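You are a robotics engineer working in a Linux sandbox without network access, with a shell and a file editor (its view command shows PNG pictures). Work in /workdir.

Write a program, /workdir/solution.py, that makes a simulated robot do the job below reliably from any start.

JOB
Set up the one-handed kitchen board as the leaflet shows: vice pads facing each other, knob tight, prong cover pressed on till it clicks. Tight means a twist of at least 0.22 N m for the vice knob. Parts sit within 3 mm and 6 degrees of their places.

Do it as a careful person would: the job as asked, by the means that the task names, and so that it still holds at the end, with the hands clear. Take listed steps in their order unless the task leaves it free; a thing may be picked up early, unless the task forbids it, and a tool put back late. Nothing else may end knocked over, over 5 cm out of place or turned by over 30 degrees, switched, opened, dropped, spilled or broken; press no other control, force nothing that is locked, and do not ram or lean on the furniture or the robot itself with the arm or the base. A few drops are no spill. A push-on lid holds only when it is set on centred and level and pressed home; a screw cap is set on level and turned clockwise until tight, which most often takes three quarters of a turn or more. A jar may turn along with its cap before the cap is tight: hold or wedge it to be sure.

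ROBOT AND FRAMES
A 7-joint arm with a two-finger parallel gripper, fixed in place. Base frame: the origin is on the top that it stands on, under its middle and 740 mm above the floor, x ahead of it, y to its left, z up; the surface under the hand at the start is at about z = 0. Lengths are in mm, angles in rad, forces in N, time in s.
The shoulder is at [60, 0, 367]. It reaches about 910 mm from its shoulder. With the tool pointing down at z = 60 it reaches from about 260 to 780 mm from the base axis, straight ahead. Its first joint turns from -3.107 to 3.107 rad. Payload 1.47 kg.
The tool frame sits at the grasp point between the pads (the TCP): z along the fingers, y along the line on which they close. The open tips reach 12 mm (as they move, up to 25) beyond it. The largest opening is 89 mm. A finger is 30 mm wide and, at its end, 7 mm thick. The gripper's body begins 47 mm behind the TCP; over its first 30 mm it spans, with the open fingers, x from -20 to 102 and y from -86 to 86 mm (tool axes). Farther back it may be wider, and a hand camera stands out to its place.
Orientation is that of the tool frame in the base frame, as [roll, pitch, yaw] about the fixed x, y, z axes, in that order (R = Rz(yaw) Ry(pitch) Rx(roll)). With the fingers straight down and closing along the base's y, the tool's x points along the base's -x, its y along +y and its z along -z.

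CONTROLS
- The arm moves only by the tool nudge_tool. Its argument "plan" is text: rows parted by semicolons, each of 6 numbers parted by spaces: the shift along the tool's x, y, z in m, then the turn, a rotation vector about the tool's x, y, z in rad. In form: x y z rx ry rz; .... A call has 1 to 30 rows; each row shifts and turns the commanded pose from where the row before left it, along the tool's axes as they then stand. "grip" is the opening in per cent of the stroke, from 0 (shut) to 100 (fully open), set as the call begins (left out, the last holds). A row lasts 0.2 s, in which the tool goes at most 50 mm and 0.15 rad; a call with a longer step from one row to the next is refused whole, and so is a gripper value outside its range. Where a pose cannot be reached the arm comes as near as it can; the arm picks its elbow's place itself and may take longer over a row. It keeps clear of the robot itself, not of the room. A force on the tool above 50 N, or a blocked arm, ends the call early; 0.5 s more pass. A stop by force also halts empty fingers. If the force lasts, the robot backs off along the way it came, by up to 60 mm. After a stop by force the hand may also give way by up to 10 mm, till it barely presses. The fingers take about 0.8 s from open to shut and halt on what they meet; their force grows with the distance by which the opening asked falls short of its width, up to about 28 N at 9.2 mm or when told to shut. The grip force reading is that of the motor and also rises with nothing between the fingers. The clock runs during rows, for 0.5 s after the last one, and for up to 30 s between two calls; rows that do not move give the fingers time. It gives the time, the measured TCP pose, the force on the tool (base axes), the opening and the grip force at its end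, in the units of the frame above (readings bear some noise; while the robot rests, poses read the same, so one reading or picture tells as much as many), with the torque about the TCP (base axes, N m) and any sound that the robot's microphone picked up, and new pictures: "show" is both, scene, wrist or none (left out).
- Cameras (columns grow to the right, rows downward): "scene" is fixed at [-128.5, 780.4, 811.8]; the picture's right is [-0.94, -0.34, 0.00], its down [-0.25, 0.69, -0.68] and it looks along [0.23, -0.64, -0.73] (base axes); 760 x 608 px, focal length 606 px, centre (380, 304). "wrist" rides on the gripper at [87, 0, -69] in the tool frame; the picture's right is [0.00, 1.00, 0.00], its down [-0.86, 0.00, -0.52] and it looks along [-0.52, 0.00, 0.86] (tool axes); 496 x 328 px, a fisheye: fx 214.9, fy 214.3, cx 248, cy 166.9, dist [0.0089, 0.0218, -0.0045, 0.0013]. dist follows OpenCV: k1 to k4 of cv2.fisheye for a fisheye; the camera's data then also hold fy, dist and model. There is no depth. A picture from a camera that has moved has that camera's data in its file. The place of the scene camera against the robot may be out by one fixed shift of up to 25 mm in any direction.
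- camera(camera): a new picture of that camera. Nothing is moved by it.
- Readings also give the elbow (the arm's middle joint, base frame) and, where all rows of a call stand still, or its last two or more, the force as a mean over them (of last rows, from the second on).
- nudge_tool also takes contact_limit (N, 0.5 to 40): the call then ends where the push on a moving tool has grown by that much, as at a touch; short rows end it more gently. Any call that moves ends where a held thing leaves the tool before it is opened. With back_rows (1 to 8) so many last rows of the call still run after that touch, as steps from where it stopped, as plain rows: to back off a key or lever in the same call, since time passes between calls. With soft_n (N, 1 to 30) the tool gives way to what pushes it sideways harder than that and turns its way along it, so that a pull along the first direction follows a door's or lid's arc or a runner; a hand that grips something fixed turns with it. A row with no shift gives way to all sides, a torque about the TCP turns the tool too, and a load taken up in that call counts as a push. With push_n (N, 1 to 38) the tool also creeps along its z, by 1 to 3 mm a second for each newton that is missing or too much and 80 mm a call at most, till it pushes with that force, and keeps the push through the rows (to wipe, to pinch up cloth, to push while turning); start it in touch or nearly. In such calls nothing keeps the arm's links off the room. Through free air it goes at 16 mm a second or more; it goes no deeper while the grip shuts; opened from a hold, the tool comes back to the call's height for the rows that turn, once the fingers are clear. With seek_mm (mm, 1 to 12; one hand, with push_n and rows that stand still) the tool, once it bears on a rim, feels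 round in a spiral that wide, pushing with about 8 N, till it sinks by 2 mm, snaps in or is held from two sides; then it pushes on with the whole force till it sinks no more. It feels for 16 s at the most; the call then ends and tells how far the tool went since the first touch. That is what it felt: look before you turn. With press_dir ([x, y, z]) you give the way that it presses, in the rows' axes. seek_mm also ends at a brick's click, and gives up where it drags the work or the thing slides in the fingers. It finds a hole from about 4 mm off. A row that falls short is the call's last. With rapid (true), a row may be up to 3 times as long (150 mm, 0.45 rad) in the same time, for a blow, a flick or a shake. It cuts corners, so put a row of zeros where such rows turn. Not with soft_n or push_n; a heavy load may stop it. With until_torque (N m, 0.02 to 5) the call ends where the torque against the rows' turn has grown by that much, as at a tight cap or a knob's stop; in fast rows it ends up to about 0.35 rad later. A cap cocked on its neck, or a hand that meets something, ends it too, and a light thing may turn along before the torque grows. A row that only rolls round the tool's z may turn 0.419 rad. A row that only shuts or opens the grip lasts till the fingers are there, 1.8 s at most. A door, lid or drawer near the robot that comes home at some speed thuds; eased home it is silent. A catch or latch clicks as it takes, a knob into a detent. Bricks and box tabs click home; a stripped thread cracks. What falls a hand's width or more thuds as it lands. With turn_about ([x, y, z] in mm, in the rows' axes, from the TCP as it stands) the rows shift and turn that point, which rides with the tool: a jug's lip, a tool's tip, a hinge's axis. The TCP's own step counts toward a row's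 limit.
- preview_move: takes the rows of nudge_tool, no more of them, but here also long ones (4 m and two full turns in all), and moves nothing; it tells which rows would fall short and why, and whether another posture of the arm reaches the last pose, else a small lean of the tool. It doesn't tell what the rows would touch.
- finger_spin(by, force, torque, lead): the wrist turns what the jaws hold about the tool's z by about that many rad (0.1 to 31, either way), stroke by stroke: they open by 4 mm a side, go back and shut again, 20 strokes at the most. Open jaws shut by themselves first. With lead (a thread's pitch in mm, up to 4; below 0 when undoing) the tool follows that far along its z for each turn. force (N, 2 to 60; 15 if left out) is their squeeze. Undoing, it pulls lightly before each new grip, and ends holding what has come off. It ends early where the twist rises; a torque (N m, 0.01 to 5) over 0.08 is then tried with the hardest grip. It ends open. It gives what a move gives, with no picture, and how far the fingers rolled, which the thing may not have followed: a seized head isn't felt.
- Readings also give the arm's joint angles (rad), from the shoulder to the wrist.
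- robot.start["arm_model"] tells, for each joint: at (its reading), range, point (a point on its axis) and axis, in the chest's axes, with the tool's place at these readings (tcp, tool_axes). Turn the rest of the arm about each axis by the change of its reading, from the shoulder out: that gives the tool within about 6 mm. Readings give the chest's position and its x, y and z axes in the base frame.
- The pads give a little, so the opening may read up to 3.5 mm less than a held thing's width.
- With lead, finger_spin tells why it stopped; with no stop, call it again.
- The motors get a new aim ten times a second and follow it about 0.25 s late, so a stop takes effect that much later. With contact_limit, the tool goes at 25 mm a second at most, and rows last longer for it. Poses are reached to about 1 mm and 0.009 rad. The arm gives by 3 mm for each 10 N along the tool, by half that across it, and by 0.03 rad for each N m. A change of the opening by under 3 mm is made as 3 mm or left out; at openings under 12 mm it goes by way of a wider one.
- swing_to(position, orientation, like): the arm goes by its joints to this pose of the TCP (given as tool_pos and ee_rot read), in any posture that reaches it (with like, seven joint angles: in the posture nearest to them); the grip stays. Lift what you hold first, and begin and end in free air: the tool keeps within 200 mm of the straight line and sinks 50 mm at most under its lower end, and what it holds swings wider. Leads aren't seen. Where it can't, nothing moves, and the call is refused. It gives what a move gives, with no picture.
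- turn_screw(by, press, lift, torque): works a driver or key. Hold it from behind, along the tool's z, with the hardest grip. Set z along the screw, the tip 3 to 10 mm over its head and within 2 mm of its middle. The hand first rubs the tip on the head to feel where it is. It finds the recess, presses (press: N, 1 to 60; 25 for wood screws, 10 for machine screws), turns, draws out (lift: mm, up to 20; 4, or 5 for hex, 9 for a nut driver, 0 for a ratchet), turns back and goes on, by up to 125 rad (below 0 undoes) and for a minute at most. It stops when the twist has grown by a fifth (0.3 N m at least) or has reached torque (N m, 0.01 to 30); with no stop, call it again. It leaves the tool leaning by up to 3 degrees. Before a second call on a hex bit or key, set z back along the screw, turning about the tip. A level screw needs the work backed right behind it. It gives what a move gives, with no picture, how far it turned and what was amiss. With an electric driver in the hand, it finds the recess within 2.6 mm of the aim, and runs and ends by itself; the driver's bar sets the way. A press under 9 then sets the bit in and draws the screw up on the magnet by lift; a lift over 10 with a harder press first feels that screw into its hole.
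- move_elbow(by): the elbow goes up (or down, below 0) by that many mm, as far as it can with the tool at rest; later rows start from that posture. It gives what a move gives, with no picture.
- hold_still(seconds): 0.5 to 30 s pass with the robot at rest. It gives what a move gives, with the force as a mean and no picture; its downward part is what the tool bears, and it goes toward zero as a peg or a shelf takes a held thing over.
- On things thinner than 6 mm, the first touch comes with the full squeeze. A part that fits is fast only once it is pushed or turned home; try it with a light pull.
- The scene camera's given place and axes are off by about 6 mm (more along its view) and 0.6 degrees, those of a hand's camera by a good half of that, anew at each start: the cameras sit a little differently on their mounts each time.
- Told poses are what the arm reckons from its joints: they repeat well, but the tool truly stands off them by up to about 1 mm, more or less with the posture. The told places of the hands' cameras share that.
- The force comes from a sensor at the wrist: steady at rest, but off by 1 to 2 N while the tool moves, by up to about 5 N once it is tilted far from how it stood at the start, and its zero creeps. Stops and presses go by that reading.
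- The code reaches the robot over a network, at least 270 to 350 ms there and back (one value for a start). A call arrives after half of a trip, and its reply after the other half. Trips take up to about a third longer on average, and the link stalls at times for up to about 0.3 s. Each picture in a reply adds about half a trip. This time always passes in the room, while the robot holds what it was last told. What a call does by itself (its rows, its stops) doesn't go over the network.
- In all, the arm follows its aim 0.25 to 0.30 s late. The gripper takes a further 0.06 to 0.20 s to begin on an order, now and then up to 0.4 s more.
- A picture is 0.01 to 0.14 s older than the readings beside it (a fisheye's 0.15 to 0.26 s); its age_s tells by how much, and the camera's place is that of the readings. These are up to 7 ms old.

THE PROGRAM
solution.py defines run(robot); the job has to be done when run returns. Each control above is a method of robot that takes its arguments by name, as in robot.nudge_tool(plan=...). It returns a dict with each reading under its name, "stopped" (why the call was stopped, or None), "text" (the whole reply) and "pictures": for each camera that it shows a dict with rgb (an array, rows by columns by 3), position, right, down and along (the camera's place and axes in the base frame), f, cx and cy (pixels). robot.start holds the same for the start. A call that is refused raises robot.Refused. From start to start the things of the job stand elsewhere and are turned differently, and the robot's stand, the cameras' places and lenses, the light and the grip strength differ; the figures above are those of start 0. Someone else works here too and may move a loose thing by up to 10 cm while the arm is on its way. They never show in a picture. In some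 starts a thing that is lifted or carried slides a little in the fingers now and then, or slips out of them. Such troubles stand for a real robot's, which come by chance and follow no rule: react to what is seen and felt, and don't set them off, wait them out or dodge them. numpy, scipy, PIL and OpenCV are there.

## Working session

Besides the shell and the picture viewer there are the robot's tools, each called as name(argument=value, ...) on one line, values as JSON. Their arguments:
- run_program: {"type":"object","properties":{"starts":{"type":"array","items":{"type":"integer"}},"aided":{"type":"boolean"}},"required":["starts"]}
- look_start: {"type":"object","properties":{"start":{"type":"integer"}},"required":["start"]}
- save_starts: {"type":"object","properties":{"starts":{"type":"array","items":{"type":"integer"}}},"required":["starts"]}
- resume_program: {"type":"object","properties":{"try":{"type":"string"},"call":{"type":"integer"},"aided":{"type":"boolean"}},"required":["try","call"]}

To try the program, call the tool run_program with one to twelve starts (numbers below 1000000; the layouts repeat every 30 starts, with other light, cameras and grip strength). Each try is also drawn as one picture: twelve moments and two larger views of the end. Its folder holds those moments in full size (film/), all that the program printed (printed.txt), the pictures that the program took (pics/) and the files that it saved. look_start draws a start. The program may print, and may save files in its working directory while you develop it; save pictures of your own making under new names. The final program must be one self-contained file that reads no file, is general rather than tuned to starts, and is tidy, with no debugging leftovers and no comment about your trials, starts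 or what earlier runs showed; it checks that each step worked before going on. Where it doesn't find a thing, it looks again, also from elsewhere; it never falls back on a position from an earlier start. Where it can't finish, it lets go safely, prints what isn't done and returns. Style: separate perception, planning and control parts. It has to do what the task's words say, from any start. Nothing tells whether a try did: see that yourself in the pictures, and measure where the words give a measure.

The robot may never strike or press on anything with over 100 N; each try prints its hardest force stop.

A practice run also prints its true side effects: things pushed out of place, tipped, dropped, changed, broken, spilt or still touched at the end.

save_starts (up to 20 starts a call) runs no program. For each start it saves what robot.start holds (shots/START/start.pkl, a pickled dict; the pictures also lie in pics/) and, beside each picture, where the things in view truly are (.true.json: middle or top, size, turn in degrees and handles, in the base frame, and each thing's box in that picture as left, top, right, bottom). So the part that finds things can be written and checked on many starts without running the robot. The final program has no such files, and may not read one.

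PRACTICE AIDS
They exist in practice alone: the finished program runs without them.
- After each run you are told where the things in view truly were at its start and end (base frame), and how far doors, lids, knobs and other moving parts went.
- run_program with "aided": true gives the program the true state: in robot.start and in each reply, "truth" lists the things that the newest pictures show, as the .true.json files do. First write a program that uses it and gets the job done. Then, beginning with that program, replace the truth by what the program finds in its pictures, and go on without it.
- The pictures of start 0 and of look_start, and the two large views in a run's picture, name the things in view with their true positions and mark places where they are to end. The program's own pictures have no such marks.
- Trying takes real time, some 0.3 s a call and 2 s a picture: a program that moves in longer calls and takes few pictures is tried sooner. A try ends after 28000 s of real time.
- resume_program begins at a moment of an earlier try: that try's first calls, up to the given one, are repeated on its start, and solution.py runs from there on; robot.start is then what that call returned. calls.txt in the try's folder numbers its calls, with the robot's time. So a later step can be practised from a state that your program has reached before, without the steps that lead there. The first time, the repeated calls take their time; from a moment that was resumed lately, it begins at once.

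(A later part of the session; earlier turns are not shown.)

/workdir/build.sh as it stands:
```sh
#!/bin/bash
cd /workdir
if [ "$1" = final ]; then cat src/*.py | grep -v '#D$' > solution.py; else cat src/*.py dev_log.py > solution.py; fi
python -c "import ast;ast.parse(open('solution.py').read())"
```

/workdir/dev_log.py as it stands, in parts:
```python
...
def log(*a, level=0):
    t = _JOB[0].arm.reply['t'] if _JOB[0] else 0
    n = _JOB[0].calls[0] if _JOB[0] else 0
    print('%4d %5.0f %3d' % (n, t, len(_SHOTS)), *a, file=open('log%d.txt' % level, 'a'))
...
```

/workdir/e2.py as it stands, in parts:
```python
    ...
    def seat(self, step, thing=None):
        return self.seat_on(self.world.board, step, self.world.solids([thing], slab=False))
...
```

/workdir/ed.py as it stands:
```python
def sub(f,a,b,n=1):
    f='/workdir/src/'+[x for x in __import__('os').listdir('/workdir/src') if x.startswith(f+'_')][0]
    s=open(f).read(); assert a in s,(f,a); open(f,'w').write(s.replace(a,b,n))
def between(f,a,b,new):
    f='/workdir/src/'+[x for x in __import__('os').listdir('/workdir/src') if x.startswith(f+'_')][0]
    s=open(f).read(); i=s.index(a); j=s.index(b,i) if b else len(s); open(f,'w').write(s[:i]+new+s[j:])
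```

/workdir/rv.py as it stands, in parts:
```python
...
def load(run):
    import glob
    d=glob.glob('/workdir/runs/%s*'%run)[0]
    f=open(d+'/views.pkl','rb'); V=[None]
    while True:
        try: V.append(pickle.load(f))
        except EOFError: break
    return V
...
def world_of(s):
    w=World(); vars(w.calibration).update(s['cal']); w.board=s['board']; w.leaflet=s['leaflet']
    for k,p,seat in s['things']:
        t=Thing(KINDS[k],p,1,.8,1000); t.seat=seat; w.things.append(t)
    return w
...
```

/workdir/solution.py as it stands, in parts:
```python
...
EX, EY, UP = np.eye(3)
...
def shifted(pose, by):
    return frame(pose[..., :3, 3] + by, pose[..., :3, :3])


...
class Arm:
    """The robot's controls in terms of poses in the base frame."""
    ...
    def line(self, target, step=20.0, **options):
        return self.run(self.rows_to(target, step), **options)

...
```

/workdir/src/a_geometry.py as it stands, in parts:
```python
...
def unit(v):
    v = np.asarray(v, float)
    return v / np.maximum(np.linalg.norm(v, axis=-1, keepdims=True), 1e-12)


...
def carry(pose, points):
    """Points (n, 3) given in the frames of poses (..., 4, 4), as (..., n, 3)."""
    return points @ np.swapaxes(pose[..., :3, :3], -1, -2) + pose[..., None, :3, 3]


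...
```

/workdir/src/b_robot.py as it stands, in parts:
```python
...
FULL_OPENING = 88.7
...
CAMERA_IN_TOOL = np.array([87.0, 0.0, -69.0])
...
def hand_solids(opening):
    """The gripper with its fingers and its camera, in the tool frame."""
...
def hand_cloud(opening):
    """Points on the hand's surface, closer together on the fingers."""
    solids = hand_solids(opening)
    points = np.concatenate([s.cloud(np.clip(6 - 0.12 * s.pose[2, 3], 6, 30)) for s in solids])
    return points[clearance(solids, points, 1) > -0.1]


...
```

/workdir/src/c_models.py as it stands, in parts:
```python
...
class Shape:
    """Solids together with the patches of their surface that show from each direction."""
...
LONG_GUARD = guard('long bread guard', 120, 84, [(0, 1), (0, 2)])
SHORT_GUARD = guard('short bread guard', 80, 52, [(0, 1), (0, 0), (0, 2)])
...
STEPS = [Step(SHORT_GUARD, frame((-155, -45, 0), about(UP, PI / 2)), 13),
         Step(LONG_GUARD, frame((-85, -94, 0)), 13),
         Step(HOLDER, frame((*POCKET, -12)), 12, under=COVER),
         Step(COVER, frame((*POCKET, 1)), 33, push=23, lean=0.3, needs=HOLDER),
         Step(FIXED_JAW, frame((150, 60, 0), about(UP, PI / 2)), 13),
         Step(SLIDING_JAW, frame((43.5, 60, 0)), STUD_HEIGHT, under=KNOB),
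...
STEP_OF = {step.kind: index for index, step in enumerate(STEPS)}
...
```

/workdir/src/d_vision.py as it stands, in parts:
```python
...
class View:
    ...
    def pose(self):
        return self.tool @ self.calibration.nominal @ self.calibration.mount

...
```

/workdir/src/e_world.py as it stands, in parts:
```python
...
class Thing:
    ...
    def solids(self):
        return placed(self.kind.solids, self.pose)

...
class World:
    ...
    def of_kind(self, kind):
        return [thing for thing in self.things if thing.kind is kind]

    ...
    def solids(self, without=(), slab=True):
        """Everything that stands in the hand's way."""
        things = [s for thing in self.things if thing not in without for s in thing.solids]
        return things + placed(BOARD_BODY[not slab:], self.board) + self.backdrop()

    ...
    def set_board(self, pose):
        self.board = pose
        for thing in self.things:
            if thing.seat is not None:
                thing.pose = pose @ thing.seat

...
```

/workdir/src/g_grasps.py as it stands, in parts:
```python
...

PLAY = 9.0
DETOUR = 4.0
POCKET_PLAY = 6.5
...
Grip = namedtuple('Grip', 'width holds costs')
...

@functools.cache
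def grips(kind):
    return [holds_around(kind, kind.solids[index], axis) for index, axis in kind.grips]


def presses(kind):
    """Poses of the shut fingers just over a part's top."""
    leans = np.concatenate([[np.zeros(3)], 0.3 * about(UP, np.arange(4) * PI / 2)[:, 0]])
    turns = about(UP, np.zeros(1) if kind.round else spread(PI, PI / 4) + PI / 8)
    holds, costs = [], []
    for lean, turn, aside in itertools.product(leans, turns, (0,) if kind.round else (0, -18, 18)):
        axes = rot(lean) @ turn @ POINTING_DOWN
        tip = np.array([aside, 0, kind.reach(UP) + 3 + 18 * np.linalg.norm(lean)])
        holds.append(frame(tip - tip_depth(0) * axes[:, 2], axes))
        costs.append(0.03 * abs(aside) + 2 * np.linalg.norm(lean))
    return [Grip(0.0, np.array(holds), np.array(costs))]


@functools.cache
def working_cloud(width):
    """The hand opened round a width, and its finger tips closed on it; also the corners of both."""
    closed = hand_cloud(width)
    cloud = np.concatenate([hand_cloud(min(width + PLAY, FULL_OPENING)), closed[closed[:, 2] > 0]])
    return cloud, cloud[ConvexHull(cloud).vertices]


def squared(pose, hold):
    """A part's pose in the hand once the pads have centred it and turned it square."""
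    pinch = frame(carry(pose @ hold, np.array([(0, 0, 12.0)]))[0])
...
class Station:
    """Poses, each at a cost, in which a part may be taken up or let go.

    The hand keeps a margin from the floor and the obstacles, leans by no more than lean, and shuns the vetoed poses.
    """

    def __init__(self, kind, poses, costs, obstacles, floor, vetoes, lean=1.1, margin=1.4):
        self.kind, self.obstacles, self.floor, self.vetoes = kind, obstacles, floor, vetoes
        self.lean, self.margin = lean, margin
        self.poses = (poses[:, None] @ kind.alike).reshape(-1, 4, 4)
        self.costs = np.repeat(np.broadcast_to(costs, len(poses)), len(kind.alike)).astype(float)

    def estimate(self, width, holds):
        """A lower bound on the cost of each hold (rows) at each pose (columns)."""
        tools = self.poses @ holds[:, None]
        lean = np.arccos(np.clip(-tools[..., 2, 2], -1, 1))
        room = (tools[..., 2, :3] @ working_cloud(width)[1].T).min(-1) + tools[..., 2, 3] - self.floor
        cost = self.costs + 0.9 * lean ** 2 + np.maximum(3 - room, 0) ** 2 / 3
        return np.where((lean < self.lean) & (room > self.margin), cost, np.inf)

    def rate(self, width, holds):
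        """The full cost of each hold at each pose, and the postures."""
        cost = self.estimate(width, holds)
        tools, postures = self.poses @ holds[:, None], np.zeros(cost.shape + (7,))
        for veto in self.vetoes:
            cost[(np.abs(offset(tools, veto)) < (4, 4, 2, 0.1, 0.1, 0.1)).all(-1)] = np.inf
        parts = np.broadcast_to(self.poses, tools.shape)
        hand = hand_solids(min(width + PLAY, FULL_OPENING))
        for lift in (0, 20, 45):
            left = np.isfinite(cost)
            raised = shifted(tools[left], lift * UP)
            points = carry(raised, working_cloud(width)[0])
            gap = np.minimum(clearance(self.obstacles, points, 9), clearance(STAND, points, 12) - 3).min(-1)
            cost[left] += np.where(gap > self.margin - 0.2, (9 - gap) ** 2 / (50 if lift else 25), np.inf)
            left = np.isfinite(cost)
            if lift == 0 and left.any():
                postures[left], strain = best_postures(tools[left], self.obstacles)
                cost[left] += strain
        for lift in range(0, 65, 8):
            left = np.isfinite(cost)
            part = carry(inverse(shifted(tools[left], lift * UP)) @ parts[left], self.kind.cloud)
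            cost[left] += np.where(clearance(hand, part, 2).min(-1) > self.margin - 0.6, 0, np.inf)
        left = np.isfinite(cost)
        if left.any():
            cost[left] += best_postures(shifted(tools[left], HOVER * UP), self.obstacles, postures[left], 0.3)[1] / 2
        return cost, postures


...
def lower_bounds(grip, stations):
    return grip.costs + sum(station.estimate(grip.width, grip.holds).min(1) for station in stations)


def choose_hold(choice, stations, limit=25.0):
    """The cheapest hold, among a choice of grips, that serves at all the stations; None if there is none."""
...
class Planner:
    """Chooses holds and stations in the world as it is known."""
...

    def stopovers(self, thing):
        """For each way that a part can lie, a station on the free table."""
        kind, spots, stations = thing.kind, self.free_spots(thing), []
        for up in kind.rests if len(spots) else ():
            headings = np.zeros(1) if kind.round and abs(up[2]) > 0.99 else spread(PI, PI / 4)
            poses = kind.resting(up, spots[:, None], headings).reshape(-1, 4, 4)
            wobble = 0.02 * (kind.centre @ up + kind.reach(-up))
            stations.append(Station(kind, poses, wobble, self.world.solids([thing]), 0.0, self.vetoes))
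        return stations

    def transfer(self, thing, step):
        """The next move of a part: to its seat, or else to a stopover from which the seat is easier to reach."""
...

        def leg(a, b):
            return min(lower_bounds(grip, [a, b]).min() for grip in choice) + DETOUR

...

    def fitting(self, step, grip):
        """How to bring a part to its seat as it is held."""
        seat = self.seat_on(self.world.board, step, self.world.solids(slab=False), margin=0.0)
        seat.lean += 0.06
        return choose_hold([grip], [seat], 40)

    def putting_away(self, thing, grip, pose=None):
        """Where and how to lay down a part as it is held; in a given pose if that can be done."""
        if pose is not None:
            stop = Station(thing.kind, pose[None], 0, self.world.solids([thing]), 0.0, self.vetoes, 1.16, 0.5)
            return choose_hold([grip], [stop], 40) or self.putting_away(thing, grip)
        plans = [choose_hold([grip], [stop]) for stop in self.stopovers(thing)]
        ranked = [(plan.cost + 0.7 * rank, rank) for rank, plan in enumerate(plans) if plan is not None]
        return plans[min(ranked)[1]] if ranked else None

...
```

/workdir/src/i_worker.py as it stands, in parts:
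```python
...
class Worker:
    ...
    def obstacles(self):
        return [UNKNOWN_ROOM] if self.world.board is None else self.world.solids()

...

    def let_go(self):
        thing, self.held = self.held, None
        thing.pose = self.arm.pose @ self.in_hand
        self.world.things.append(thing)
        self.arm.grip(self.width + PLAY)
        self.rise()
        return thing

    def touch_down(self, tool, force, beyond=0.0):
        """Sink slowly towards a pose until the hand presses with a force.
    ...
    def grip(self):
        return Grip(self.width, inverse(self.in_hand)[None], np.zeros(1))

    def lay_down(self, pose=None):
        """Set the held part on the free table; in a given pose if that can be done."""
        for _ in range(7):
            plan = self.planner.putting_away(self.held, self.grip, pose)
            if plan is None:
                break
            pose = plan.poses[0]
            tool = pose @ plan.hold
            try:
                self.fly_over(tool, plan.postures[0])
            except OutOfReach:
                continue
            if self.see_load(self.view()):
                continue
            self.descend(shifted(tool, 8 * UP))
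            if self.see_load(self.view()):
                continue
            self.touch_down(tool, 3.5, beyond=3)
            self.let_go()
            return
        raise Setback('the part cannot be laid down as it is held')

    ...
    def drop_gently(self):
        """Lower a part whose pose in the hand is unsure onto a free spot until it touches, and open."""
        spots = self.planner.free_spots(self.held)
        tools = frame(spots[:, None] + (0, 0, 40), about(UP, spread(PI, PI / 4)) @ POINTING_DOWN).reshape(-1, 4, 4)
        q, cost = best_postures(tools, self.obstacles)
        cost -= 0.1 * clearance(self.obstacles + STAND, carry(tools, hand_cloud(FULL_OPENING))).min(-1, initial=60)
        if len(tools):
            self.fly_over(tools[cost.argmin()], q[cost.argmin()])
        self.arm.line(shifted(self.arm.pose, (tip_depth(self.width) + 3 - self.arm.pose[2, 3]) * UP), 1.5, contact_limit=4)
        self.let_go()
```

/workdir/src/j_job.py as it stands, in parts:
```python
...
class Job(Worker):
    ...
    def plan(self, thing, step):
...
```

```bash
cd /workdir && cat > e1.py <<'E'
from ed import *
sub('g',"PLAY = 9.0\n","# How much wider than a part the fingers open: near other things, and on the free table.\nPLAY, WIDE_PLAY = 9.0, 36.0\n")
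sub('g',"def working_cloud(width):","def working_cloud(width, play=PLAY):")
sub('g',"hand_cloud(min(width + PLAY, FULL_OPENING)), closed","hand_cloud(min(width + play, FULL_OPENING)), closed")
sub('g',"""    The hand keeps a margin from the floor and the obstacles, leans by no more than lean, and shuns the vetoed poses.
""","""    The hand, opened by play, keeps a margin from the floor and the obstacles. It leans by no more than lean, and
    shuns the vetoed poses.
""")
sub('g',"vetoes, lean=1.1, margin=1.4):","vetoes, lean=1.1, margin=1.4, play=PLAY):")
sub('g',"self.lean, self.margin = lean, margin","self.lean, self.margin, self.play = lean, margin, play")
sub('g',"working_cloud(width)[1]","working_cloud(width, self.play)[1]")
sub('g',"hand = hand_solids(min(width + PLAY, FULL_OPENING))\n        for lift in (0, 20","hand = hand_solids(min(width + self.play, FULL_OPENING))\n        for lift in (0, 20")
sub('g',"working_cloud(width)[0]","working_cloud(width, self.play)[0]")
sub('g',"""    def stopovers(self, thing):""","""    def on_table(self, thing, poses, costs=0, **limits):
        return Station(thing.kind, poses, costs, self.world.solids([thing]), 0.0, self.vetoes, play=WIDE_PLAY, **limits)

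    def stopovers(self, thing):""")
sub('g',"Station(kind, poses, wobble, self.world.solids([thing]), 0.0, self.vetoes)","self.on_table(thing, poses, wobble)")
sub('g',"Station(thing.kind, pose[None], 0, self.world.solids([thing]), 0.0, self.vetoes, 1.16, 0.5)","self.on_table(thing, pose[None], lean=1.16, margin=0.5)")
between('g',"        def leg(a, b):","    def fitting(",'''        @functools.cache
        def bound(a, b):
            return min(lower_bounds(grip, [a, b]).min() for grip in choice) + DETOUR

        @functools.cache
        def leg(a, b):
            return choose_hold(choice, [a, b])

        # For each stopover: the best move from it, and the cost of the whole way on to the seat.
        stops = self.stopovers(thing)
        onward = {stop: leg(stop, seat) for stop in stops}
        to_go = {stop: np.inf if plan is None else plan.cost for stop, plan in onward.items()}
        for a, b in 2 * list(itertools.permutations(stops, 2)):
            if bound(a, b) + to_go[b] < to_go[a] and leg(a, b) and leg(a, b).cost + DETOUR + to_go[b] < to_go[a]:
                onward[a], to_go[a] = leg(a, b), leg(a, b).cost + DETOUR + to_go[b]
        direct = True
        for stop in sorted(stops, key=lambda stop: bound(here, stop) + to_go[stop]):
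            if bound(here, stop) + to_go[stop] >= least:
                break
            twins = len(thing.kind.alike)
            next_pick = stop.rate(onward[stop].width, onward[stop].hold[None])[0].reshape(-1, twins).min(1)
            stop.costs += np.repeat(np.minimum(next_pick - next_pick.min(), 2 * DETOUR), twins)
            first = leg(here, stop)
            if first is not None and first.cost + DETOUR + to_go[stop] < least:
                best, least, direct = first, first.cost + DETOUR + to_go[stop], False
        return best, direct

''')
sub('i',"""    def let_go(self):
""","""    def let_go(self, play=PLAY):
""")
sub('i',"self.arm.grip(self.width + PLAY)","self.arm.grip(self.width + play)")
sub('i',"""            self.touch_down(tool, 3.5, beyond=3)
            self.let_go()""","""            self.touch_down(tool, 3.5, beyond=3)
            self.let_go(WIDE_PLAY)""")
sub('i',"""1.5, contact_limit=4)
        self.let_go()""","""1.5, contact_limit=4)
        self.let_go(WIDE_PLAY)""")
E
python e1.py; cat > q.py <<'E'
from rv import *
for run,k in (('025_start14',46),('025_start14',53),('025_start14',84),('025_start20',22),('025_start21',42),('025_start22',30),('025_start22',36)):
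    V=load(run); w=world_of(V[k+1]); P=Planner(w)
    kind=LONG_GUARD if not (run.endswith('20') or (run.endswith('21') and k==30)) else SHORT_GUARD
    t=w.of_kind(kind)[0]
    for hop in range(4):
        t0=time.time()
        pl,d=P.transfer(t,STEPS[STEP_OF[kind]])
        sh=kind.shown.sum(1); s=sh[((carry(pl.hold, CAMERA_IN_TOOL[None])[0] - kind.centre) @ Shape.DIRECTIONS.T).argmax()]/sh.max()
        print(run,k,kind.name[:5],t.pose[2,:3].round(1),d,'c%.1f w%.0f'%(pl.cost,pl.width),[((p@pl.hold)[:3,3].round(),int(np.degrees(np.arccos(-(p@pl.hold)[2,2]))),p[2,:3].round(1)) for p in pl.poses],'vis %.2f'%s,'%.1fs'%(time.time()-t0))
        if d: break
        t.pose=pl.poses[1]
E
OMP_NUM_THREADS=1 python q.py | sed 's/array//g' | cut -c1-260
```

```text
025_start14 46 long  [ 0. -1.  0.] False c7.1 w20 [(([200., 202.,  59.]), 30, ([-0.,  1.,  0.])), (([ 84., 534.,  83.]), 59, ([1., 0., 0.]))] vis 0.43 11.9s
025_start14 46 long  [1. 0. 0.] True c3.9 w12 [(([ 93., 566.,  85.]), 29, ([-1., -0.,  0.])), (([197., 201.,  58.]), 59, ([-0.,  0.,  1.]))] vis 0.54 0.2s
025_start14 53 long  [ 0. -1.  0.] False c5.0 w20 [(([  99., -384.,   32.]), 29, ([ 0., -1.,  0.])), (([ 121., -389.,   67.]), 60, ([1., 0., 0.]))] vis 0.43 11.0s
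025_start14 53 long  [1. 0. 0.] True c3.9 w12 [(([  90., -399.,   85.]), 29, ([-1., -0.,  0.])), (([197., 201.,  58.]), 59, ([-0.,  0.,  1.]))] vis 0.54 0.2s
025_start14 84 long  [ 0.  0. -1.] False c3.9 w12 [(([104., 553.,  33.]), 30, ([-0., -0., -1.])), (([  79., -386.,   64.]), 59, ([1., 0., 0.]))] vis 0.54 10.8s
025_start14 84 long  [1. 0. 0.] True c4.1 w12 [(([ 119., -369.,   85.]), 30, ([1., 0., 0.])), (([197., 201.,  58.]), 59, ([ 0., -0.,  1.]))] vis 0.49 0.3s
025_start20 22 short [-0.  1.  0.] False c4.7 w20 [(([370., 399.,  32.]), 30, ([-0.,  1.,  0.])), (([ 307., -402.,   47.]), 59, ([1., 0., 0.]))] vis 0.49 2.4s
025_start20 22 short [1. 0. 0.] True c2.7 w12 [(([ 337., -387.,   54.]), 59, ([-1., -0.,  0.])), (([259., 245.,  60.]), 30, ([0., 0., 1.]))] vis 0.37 0.1s
025_start21 42 long  [ 0. -1.  0.] False c4.8 w20 [(([ 330., -181.,   32.]), 30, ([ 0., -1.,  0.])), (([ 354., -303.,   67.]), 59, ([-1., -0.,  0.]))] vis 0.45 2.0s
025_start21 42 long  [-1. -0.  0.] True c3.0 w12 [(([ 385., -288.,   66.]), 59, ([-1., -0.,  0.])), (([197., 280.,  61.]), 30, ([ 0., -0.,  1.]))] vis 0.55 0.1s
025_start22 30 long  [ 0. -1. -0.] False c5.0 w20 [(([143., 369.,  32.]), 29, ([ 0., -1., -0.])), (([  96., -389.,   67.]), 60, ([1., 0., 0.]))] vis 0.43 10.5s
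025_start22 30 long  [1. 0. 0.] True c3.9 w12 [(([  65., -396.,   95.]), 30, ([1., 0., 0.])), (([196., 210.,  56.]), 60, ([-0.,  0.,  1.]))] vis 0.49 0.2s
025_start22 36 long  [-0. -1.  0.] False c4.9 w20 [(([  71., -372.,   32.]), 29, ([-0., -1.,  0.])), (([  64., -402.,   67.]), 59, ([-1., -0.,  0.]))] vis 0.91 11.7s
025_start22 36 long  [-1. -0.  0.] True c3.9 w12 [(([  91., -386.,   95.]), 30, ([1., 0., 0.])), (([196., 210.,  56.]), 60, ([-0.,  0.,  1.]))] vis 0.49 0.2s
```

```bash
cd /workdir && cat > e1.py <<'E'
from ed import *
between('g',"    shown = kind.shown.sum(1)[","    return Grip(width, holds[free]","""    sights = unit(carry(holds, CAMERA_IN_TOOL[None]) - kind.centre)
    breadth = np.linalg.norm(np.cross(sights, kind.points - kind.centre), axis=-1).max(1) / kind.radius
    costs += 0.004 * width + 12 * np.maximum(0.6 - breadth, 0)
""")
E
python e1.py; sed -i "s/sh=kind.shown.sum(1); s=.*/s=np.linalg.norm(np.cross(unit(carry(pl.hold, CAMERA_IN_TOOL[None])-kind.centre),kind.points-kind.centre),axis=-1).max()\/kind.radius/" q.py; OMP_NUM_THREADS=1 python q.py | sed 's/array//g' | cut -c1-260
```

```text
025_start14 46 long  [ 0. -1.  0.] False c7.7 w20 [(([201., 204.,  56.]), 60, ([-0.,  1.,  0.])), (([ 93., 568.,  85.]), 30, ([1., 0., 0.]))] vis 0.97 12.8s
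025_start14 46 long  [1. 0. 0.] True c3.9 w12 [(([ 64., 579.,  85.]), 29, ([-1., -0.,  0.])), (([197., 201.,  58.]), 59, ([-0.,  0.,  1.]))] vis 0.99 0.2s
025_start14 53 long  [ 0. -1.  0.] False c5.0 w20 [(([  94., -371.,   32.]), 30, ([ 0., -1.,  0.])), (([  90., -402.,   67.]), 59, ([-1., -0.,  0.]))] vis 0.98 12.0s
025_start14 53 long  [-1. -0.  0.] True c3.9 w12 [(([ 119., -386.,   85.]), 29, ([-1., -0.,  0.])), (([197., 201.,  58.]), 59, ([-0.,  0.,  1.]))] vis 0.99 0.3s
025_start14 84 long  [ 0.  0. -1.] False c3.9 w12 [(([104., 553.,  33.]), 30, ([-0., -0., -1.])), (([  79., -386.,   64.]), 59, ([1., 0., 0.]))] vis 0.99 11.6s
025_start14 84 long  [1. 0. 0.] True c4.1 w12 [(([ 119., -369.,   85.]), 30, ([1., 0., 0.])), (([197., 201.,  58.]), 59, ([ 0., -0.,  1.]))] vis 0.99 0.3s
025_start20 22 short [-0.  1.  0.] False c4.8 w20 [(([370., 399.,  32.]), 30, ([ 0., -1.,  0.])), (([ 307., -402.,   47.]), 59, ([-1., -0.,  0.]))] vis 0.59 2.2s
025_start20 22 short [-1. -0.  0.] True c2.7 w12 [(([ 337., -387.,   54.]), 59, ([-1., -0.,  0.])), (([259., 245.,  60.]), 30, ([0., 0., 1.]))] vis 0.70 0.1s
025_start21 42 long  [ 0. -1.  0.] False c5.8 w20 [(([ 330., -181.,   32.]), 30, ([ 0., -1.,  0.])), (([ 354., -303.,   67.]), 59, ([-1., -0.,  0.]))] vis 0.98 2.1s
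025_start21 42 long  [-1. -0.  0.] True c3.0 w12 [(([ 385., -288.,   66.]), 59, ([-1., -0.,  0.])), (([197., 280.,  61.]), 30, ([ 0., -0.,  1.]))] vis 0.99 0.1s
025_start22 30 long  [ 0. -1. -0.] False c5.1 w20 [(([141., 355.,  32.]), 30, ([ 0., -1., -0.])), (([  64., -402.,   67.]), 59, ([-1., -0.,  0.]))] vis 0.98 10.5s
025_start22 30 long  [-1. -0.  0.] True c3.9 w12 [(([  91., -386.,   95.]), 30, ([1., 0., 0.])), (([196., 210.,  56.]), 60, ([-0.,  0.,  1.]))] vis 0.97 0.2s
025_start22 36 long  [-0. -1.  0.] False c4.9 w20 [(([  71., -372.,   32.]), 29, ([-0., -1.,  0.])), (([  64., -402.,   67.]), 59, ([-1., -0.,  0.]))] vis 0.98 10.7s
025_start22 36 long  [-1. -0.  0.] True c3.9 w12 [(([  91., -386.,   95.]), 30, ([1., 0., 0.])), (([196., 210.,  56.]), 60, ([-0.,  0.,  1.]))] vis 0.97 0.2s
```

```bash
cd /workdir && grep -h -B1 'shoved' runs/02[2-5]_start*/log0.txt | cut -c1-200; sed -n 50,66p runs/025_start27/calls.txt | cut -c1-200
```

```text
  56   139  20    cut: stopped in row 22: the force on the tool changed by as much as was ask [326.3 133.7  43.6] [0.  0.2 0. ]
  56   139  20    shoved [32.1 -1.3 -0.3] [0.  0.2 0. ]
--
  57   130  20    cut: stopped in row 10: the force on the tool changed by as much as was ask [353.7 135.   43. ] [ 0.  -0.5  0.2]
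  57   130  20    shoved [ 9.1  0.3 -0.9] [ 0.  -0.5  0.2]
--
  61   137  21 shove 46 1.5 12
  71   158  21    shoved [14.  -0.7 -0.7] [-7.4  0.3  2.8]
--
  59   138  20    cut: stopped in row 10: the force on the tool changed by as much as was ask [305.6 184.4  43.3] [ 0.1  0.  -0.3]
  59   138  20    shoved [10.7 -0.2 -1.3] [ 0.1  0.  -0.3]
--
  74   169  22    cut: stopped in row 11: the force on the tool changed by as much as was ask [311.1 183.1  44.4] [ 0.  -0.1 -0.1]
  74   169  22    shoved [11.  -0.8 -0.4] [ 0.  -0.1 -0.1]
--
  89   198  24    cut: stopped in row 9: the force on the tool changed by as much as was aske [313.2 183.   44.3] [ 0.  -0.1  0. ]
  89   198  24    shoved [ 9.3  0.1 -0.6] [ 0.  -0.1  0. ]
--
 146   314  34    cut: stopped in row 10: the force on the tool changed by as much as was ask [316.5 182.2  44.3] [0.4 0.1 0. ]
 146   314  34    shoved [10.  -0.2  0. ] [0.4 0.1 0. ]
--
 161   346  36    cut: stopped in row 9: the force on the tool changed by as much as was aske [320.6 180.5  44.4] [0.2 0.  0. ]
 161   346  36    shoved [ 9.  -1.1 -0.1] [0.2 0.  0. ]
--
  56   132  20    cut: stopped in row 11: the force on the tool changed by as much as was ask [356.5 134.4  41.9] [-0.6 -0.4  0.1]
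  56   132  20    shoved [11.9 -0.5 -1.5] [-0.6 -0.4  0.1]
--
  60   146  20    cut: stopped in row 11: the force on the tool changed by as much as was ask [307.  134.2  42.2] [ 0.  -0.6  0. ]
  60   146  20    shoved [12.8 -1.2 -1.1] [ 0.  -0.6  0. ]
--
  74   180  22    cut: stopped in row 9: the force on the tool changed by as much as was aske [310.8 133.3  43.6] [-0.1 -0.6  0.2]
  74   180  22    shoved [ 9.1 -0.6  0.3] [-0.1 -0.6  0.2]
--
  89   218  24    cut: stopped in row 14: the force on the tool changed by as much as was ask [322.9 131.9  42.9] [ 0.  -0.9  0.1]
  89   218  24    shoved [18.8 -1.3  0.5] [ 0.  -0.9  0.1]
--
 140   336  34    cut: stopped in row 12: the force on the tool changed by as much as was ask [329.6 128.7  42.9] [-0.4 -1.2  0.1]
 140   336  34    shoved [12.7 -1.8 -1. ] [-0.4 -1.2  0.1]
--
 155   366  36    cut: stopped in row 8: the force on the tool changed by as much as was aske [332.5 127.9  43.9] [ 0.6 -1.2 -0.4]
 155   366  36    shoved [ 8.8 -1.  -0.1] [ 0.6 -1.2 -0.4]
--
 170   398  38    cut: stopped in row 14: the force on the tool changed by as much as was ask [340.7 125.9  43.4] [-0.3 -1.3 -0.3]
 170   398  38    shoved [15.7 -2.1  0.1] [-0.3 -1.3 -0.3]
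--
  59   137  20    cut: stopped in row 9: the force on the tool changed by as much as was aske [303.7 134.7  44.1] [-0.6  0.1  0.3]
  59   137  20    shoved [7.9 0.3 0.4] [-0.6  0.1  0.3]
--
  71   169  22    cut: stopped in row 10: the force on the tool changed by as much as was ask [308.9 133.4  44.7] [ 0.  -0.5  0.3]
  71   169  22    shoved [11.2 -0.6  0.5] [ 0.  -0.5  0.3]
--
  82   202  24    cut: stopped in row 9: the force on the tool changed by as much as was aske [311.7 132.9  44.9] [ 0.1 -0.6  0.6]
  82   202  24    shoved [9.5 0.2 0.4] [ 0.1 -0.6  0.6]
--
 140   322  34    cut: stopped in row 16: the force on the tool changed by as much as was ask [327.1 130.9  44.9] [ 0.  -0.4  0.5]
 140   322  34    shoved [22.3 -1.7  0.3] [ 0.  -0.4  0.5]
--
  58   138  20    cut: stopped in row 10: the force on the tool changed by as much as was ask [353.6 -15.2  44. ] [-0.5  0.   0.2]
  58   138  20    shoved [ 8.4  0.  -0.3] [-0.5  0.   0.2]
--
  72   170  22    cut: stopped in row 11: the force on the tool changed by as much as was ask [363.7 -15.7  45. ] [-0.4  0.   0. ]
  72   170  22    shoved [14.9 -0.3  0.4] [-0.4  0.   0. ]
--
  57   136  20    cut: stopped in row 13: the force on the tool passed its limit at 50 N (the [312.4 233.7  44.4] [0.2 0.2 0. ]
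  57   136  20    shoved [16.7 -1.  -1. ] [0.2 0.2 0. ]
--
  54   124  20 board 1.0 218 1.0 [-0.053  0.117  0.227  0.     0.     0.   ]
  60   137  20    shoved [16.5 -1.2 -1.2] [-8.6 -0.8  4.3]
50 121.8 s swing_to
51 122.1 s preview_move
52 123.2 s nudge_tool
53 128.8 s nudge_tool
54 129.8 s nudge_tool
55 130.9 s nudge_tool
56 132.0 s nudge_tool
57 133.1 s nudge_tool
58 136.5 s nudge_tool
59 137.6 s nudge_tool
60 140.3 s nudge_tool
61 142.1 s swing_to
62 143.1 s nudge_tool
63 148.3 s nudge_tool
64 150.3 s swing_to
65 151.4 s nudge_tool
66 154.1 s swing_to
```

```bash
cd /workdir && cat src/*.py dev_log.py > solution.py && cat >> solution.py <<'E'

def run(robot):
    arm = Arm(robot)
    print('start', arm.pose[:3,3], arm.force, arm.pose[:3,:3].round(2))
    way = EX
    for slope in (0.15,):
        s = arm.pose
        for k in range(8):
            ok = arm.line(shifted(arm.pose, 4*way + 4*slope*UP), 2.0, contact_limit=28)
            print(slope, ok, arm.pose[:3,3]-s[:3,3], arm.force, arm.moment)
E
```

```text
(no output)
```

resume_program(try="025_start27", call=57)

```text
start 27: the program ran to its end; ended at 145 s after 8 calls; force stops 0; side effects: ob board is still touched; picture: runs/026_start27/film.png
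truly, at the start (base frame, mm): long bread guard middle [353.0, 388.0, 17.0], turned 73.0 degrees; short bread guard middle [-37.0, 397.0, 17.0], turned -73.0 degrees; prong holder middle [212.0, 621.0, 23.0], turned 155.0 degrees; fixed vice jaw middle [405.0, 524.0, 10.0], turned -86.0 degrees; sliding vice jaw middle [383.0, -243.0, 17.0], turned -76.0 degrees; jar peg middle [331.0, -104.0, 27.0], turned -103.0 degrees; jar peg middle [479.0, -74.0, 27.0], turned 74.0 degrees; jar peg middle [273.0, -73.0, 27.0], turned 175.0 degrees; prong cover middle [315.0, 564.0, 19.0], turned 56.0 degrees; parts block middle [215.0, 440.0, 10.0], turned -90.0 degrees; one-handed kitchen board middle [240.0, 140.0, 26.0], turned -90.0 degrees
truly, at the end (base frame, mm): long bread guard middle [353.0, 388.0, 17.0], turned 73.0 degrees; short bread guard middle [-37.0, 397.0, 17.0], turned -73.0 degrees; prong holder middle [212.0, 621.0, 23.0], turned 155.0 degrees; fixed vice jaw middle [405.0, 524.0, 10.0], turned -86.0 degrees; sliding vice jaw middle [383.0, -243.0, 17.0], turned -76.0 degrees; jar peg middle [331.0, -104.0, 27.0], turned -103.0 degrees; jar peg middle [273.0, -73.0, 27.0], turned 175.0 degrees; prong cover middle [315.0, 564.0, 19.0], turned 56.0 degrees; one-handed kitchen board middle [254.0, 143.0, 26.0], turned -94.0 degrees; leaflet middle [507.0, 229.0, 133.0], turned -91.0 degrees; parts block middle [215.0, 440.0, 10.0], turned -90.0 degrees; parts block middle [165.0, -145.0, 10.0], turned -90.0 degrees
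start [295.6 234.9  45.7] [0.  0.  0.3] [[ 0. -1. -0.]
 [-1. -0.  0.]
 [-0.  0. -1.]]
0.15 True [ 3.9 -0.3 -0.5] [-0.3  0.   0. ] [ 0.   -0.05 -0.01]
0.15 True [ 7.  -0.2  0.5] [-2.3  0.8  0.4] [-0.02  0.07 -0.03]
0.15 True [ 8.  -0.6  0.8] [-7.1  0.1  1.4] [ 0.    0.11 -0.03]
0.15 True [12.6 -1.   1.9] [-6.7 -1.4  1.7] [-0.01  0.14  0.03]
0.15 True [16.3 -1.5  1.8] [-6.3 -1.   1.5] [0.02 0.16 0.03]
0.15 True [20.4 -1.4  2.6] [-6.4 -1.5  1.7] [-0.06  0.17  0.04]
0.15 True [24.6 -1.6  2.5] [-6.7 -2.1  2.1] [-0.01  0.1   0.03]
0.15 True [28.5 -1.6  3.4] [-7.6 -2.7  3.5] [-0.03  0.19  0.03]
```

```bash
cd /workdir && cat src/*.py dev_log.py > solution.py && cat >> solution.py <<'E'

def run(robot):
    arm = Arm(robot)
    way = EX
    for slope,L in ((0.15,28),(-0.1,14),(0.15,14)):
        s = arm.pose
        ok = arm.line(shifted(arm.pose, L*way + L*slope*UP), 2.0, contact_limit=14)
        print(slope, ok, arm.pose[:3,3]-s[:3,3], arm.force, arm.moment, arm.reply['text'][-400:] if not ok else '')
E
```

```text
(no output)
```

resume_program(try="025_start27", call=57)

```text
start 27: the program ran to its end; ended at 141 s after 3 calls; force stops 0; side effects: ob board is still touched; picture: runs/027_start27/film.png
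truly, at the start (base frame, mm): long bread guard middle [353.0, 388.0, 17.0], turned 73.0 degrees; short bread guard middle [-37.0, 397.0, 17.0], turned -73.0 degrees; prong holder middle [212.0, 621.0, 23.0], turned 155.0 degrees; fixed vice jaw middle [405.0, 524.0, 10.0], turned -86.0 degrees; sliding vice jaw middle [383.0, -243.0, 17.0], turned -76.0 degrees; jar peg middle [331.0, -104.0, 27.0], turned -103.0 degrees; jar peg middle [479.0, -74.0, 27.0], turned 74.0 degrees; jar peg middle [273.0, -73.0, 27.0], turned 175.0 degrees; prong cover middle [315.0, 564.0, 19.0], turned 56.0 degrees; parts block middle [215.0, 440.0, 10.0], turned -90.0 degrees; one-handed kitchen board middle [240.0, 140.0, 26.0], turned -90.0 degrees
truly, at the end (base frame, mm): long bread guard middle [353.0, 388.0, 17.0], turned 73.0 degrees; short bread guard middle [-37.0, 397.0, 17.0], turned -73.0 degrees; prong holder middle [212.0, 621.0, 23.0], turned 155.0 degrees; fixed vice jaw middle [405.0, 524.0, 10.0], turned -86.0 degrees; sliding vice jaw middle [383.0, -243.0, 17.0], turned -76.0 degrees; jar peg middle [331.0, -104.0, 27.0], turned -103.0 degrees; jar peg middle [273.0, -73.0, 27.0], turned 175.0 degrees; prong cover middle [315.0, 564.0, 19.0], turned 56.0 degrees; one-handed kitchen board middle [261.0, 145.0, 26.0], turned -96.0 degrees; leaflet middle [507.0, 229.0, 133.0], turned -91.0 degrees; parts block middle [215.0, 440.0, 10.0], turned -90.0 degrees; parts block middle [165.0, -145.0, 10.0], turned -90.0 degrees
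0.15 False [14.8 -0.9  1.8] [-0.2 -1.2 -0.3] [-0.04  0.03 -0.01] joint angles: [0.71, 0.346, 0.031, 2.674, -0.016, 0.124, 2.318]
elbow: [172.0, 98.1, 625.2]
joints allow a turn about the tool's z of: [1.571, -6.283]
chest position: [-0.0, -0.1, 367.0]
chest axes: [[1.0, 0.0, 0.0], [0.0, 1.0, 0.0], [0.0, 0.0, 1.0]]
stopped in row 12: the force on the tool changed by as much as was asked; the commanded pose now lies on the row's line, as far along as the tool got
-0.1 True [10.3 -0.5 -1.8] [-6.4 -2.   2.6] [-0.05  0.18  0.05] 
0.15 True [13.2  0.   1.7] [-7.7 -2.2  2.5] [-0.03  0.13  0.06]
```

```bash
cd /workdir && cat > e1.py <<'E'
from ed import *
between('j',"            start, way = arm.pose, world.board[:3, 1]","            world.set_board(shoved",'''            start, way = arm.pose, world.board[:3, 1]
            # Short strokes that rise a little keep the board's feet from digging in.
            for _ in range(int(shift / 2) + 4):
                if (arm.pose - start)[:3, 3] @ way < shift + POCKET_PLAY - 1.5:
                    arm.line(shifted(arm.pose, 4 * way + 0.4 * UP), 1.4, contact_limit=14)
            log('   shoved', shift, arm.pose[:3, 3] - start[:3, 3], arm.force)  #D
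''')
E
python e1.py; ./build.sh
```

```text
(no output)
```

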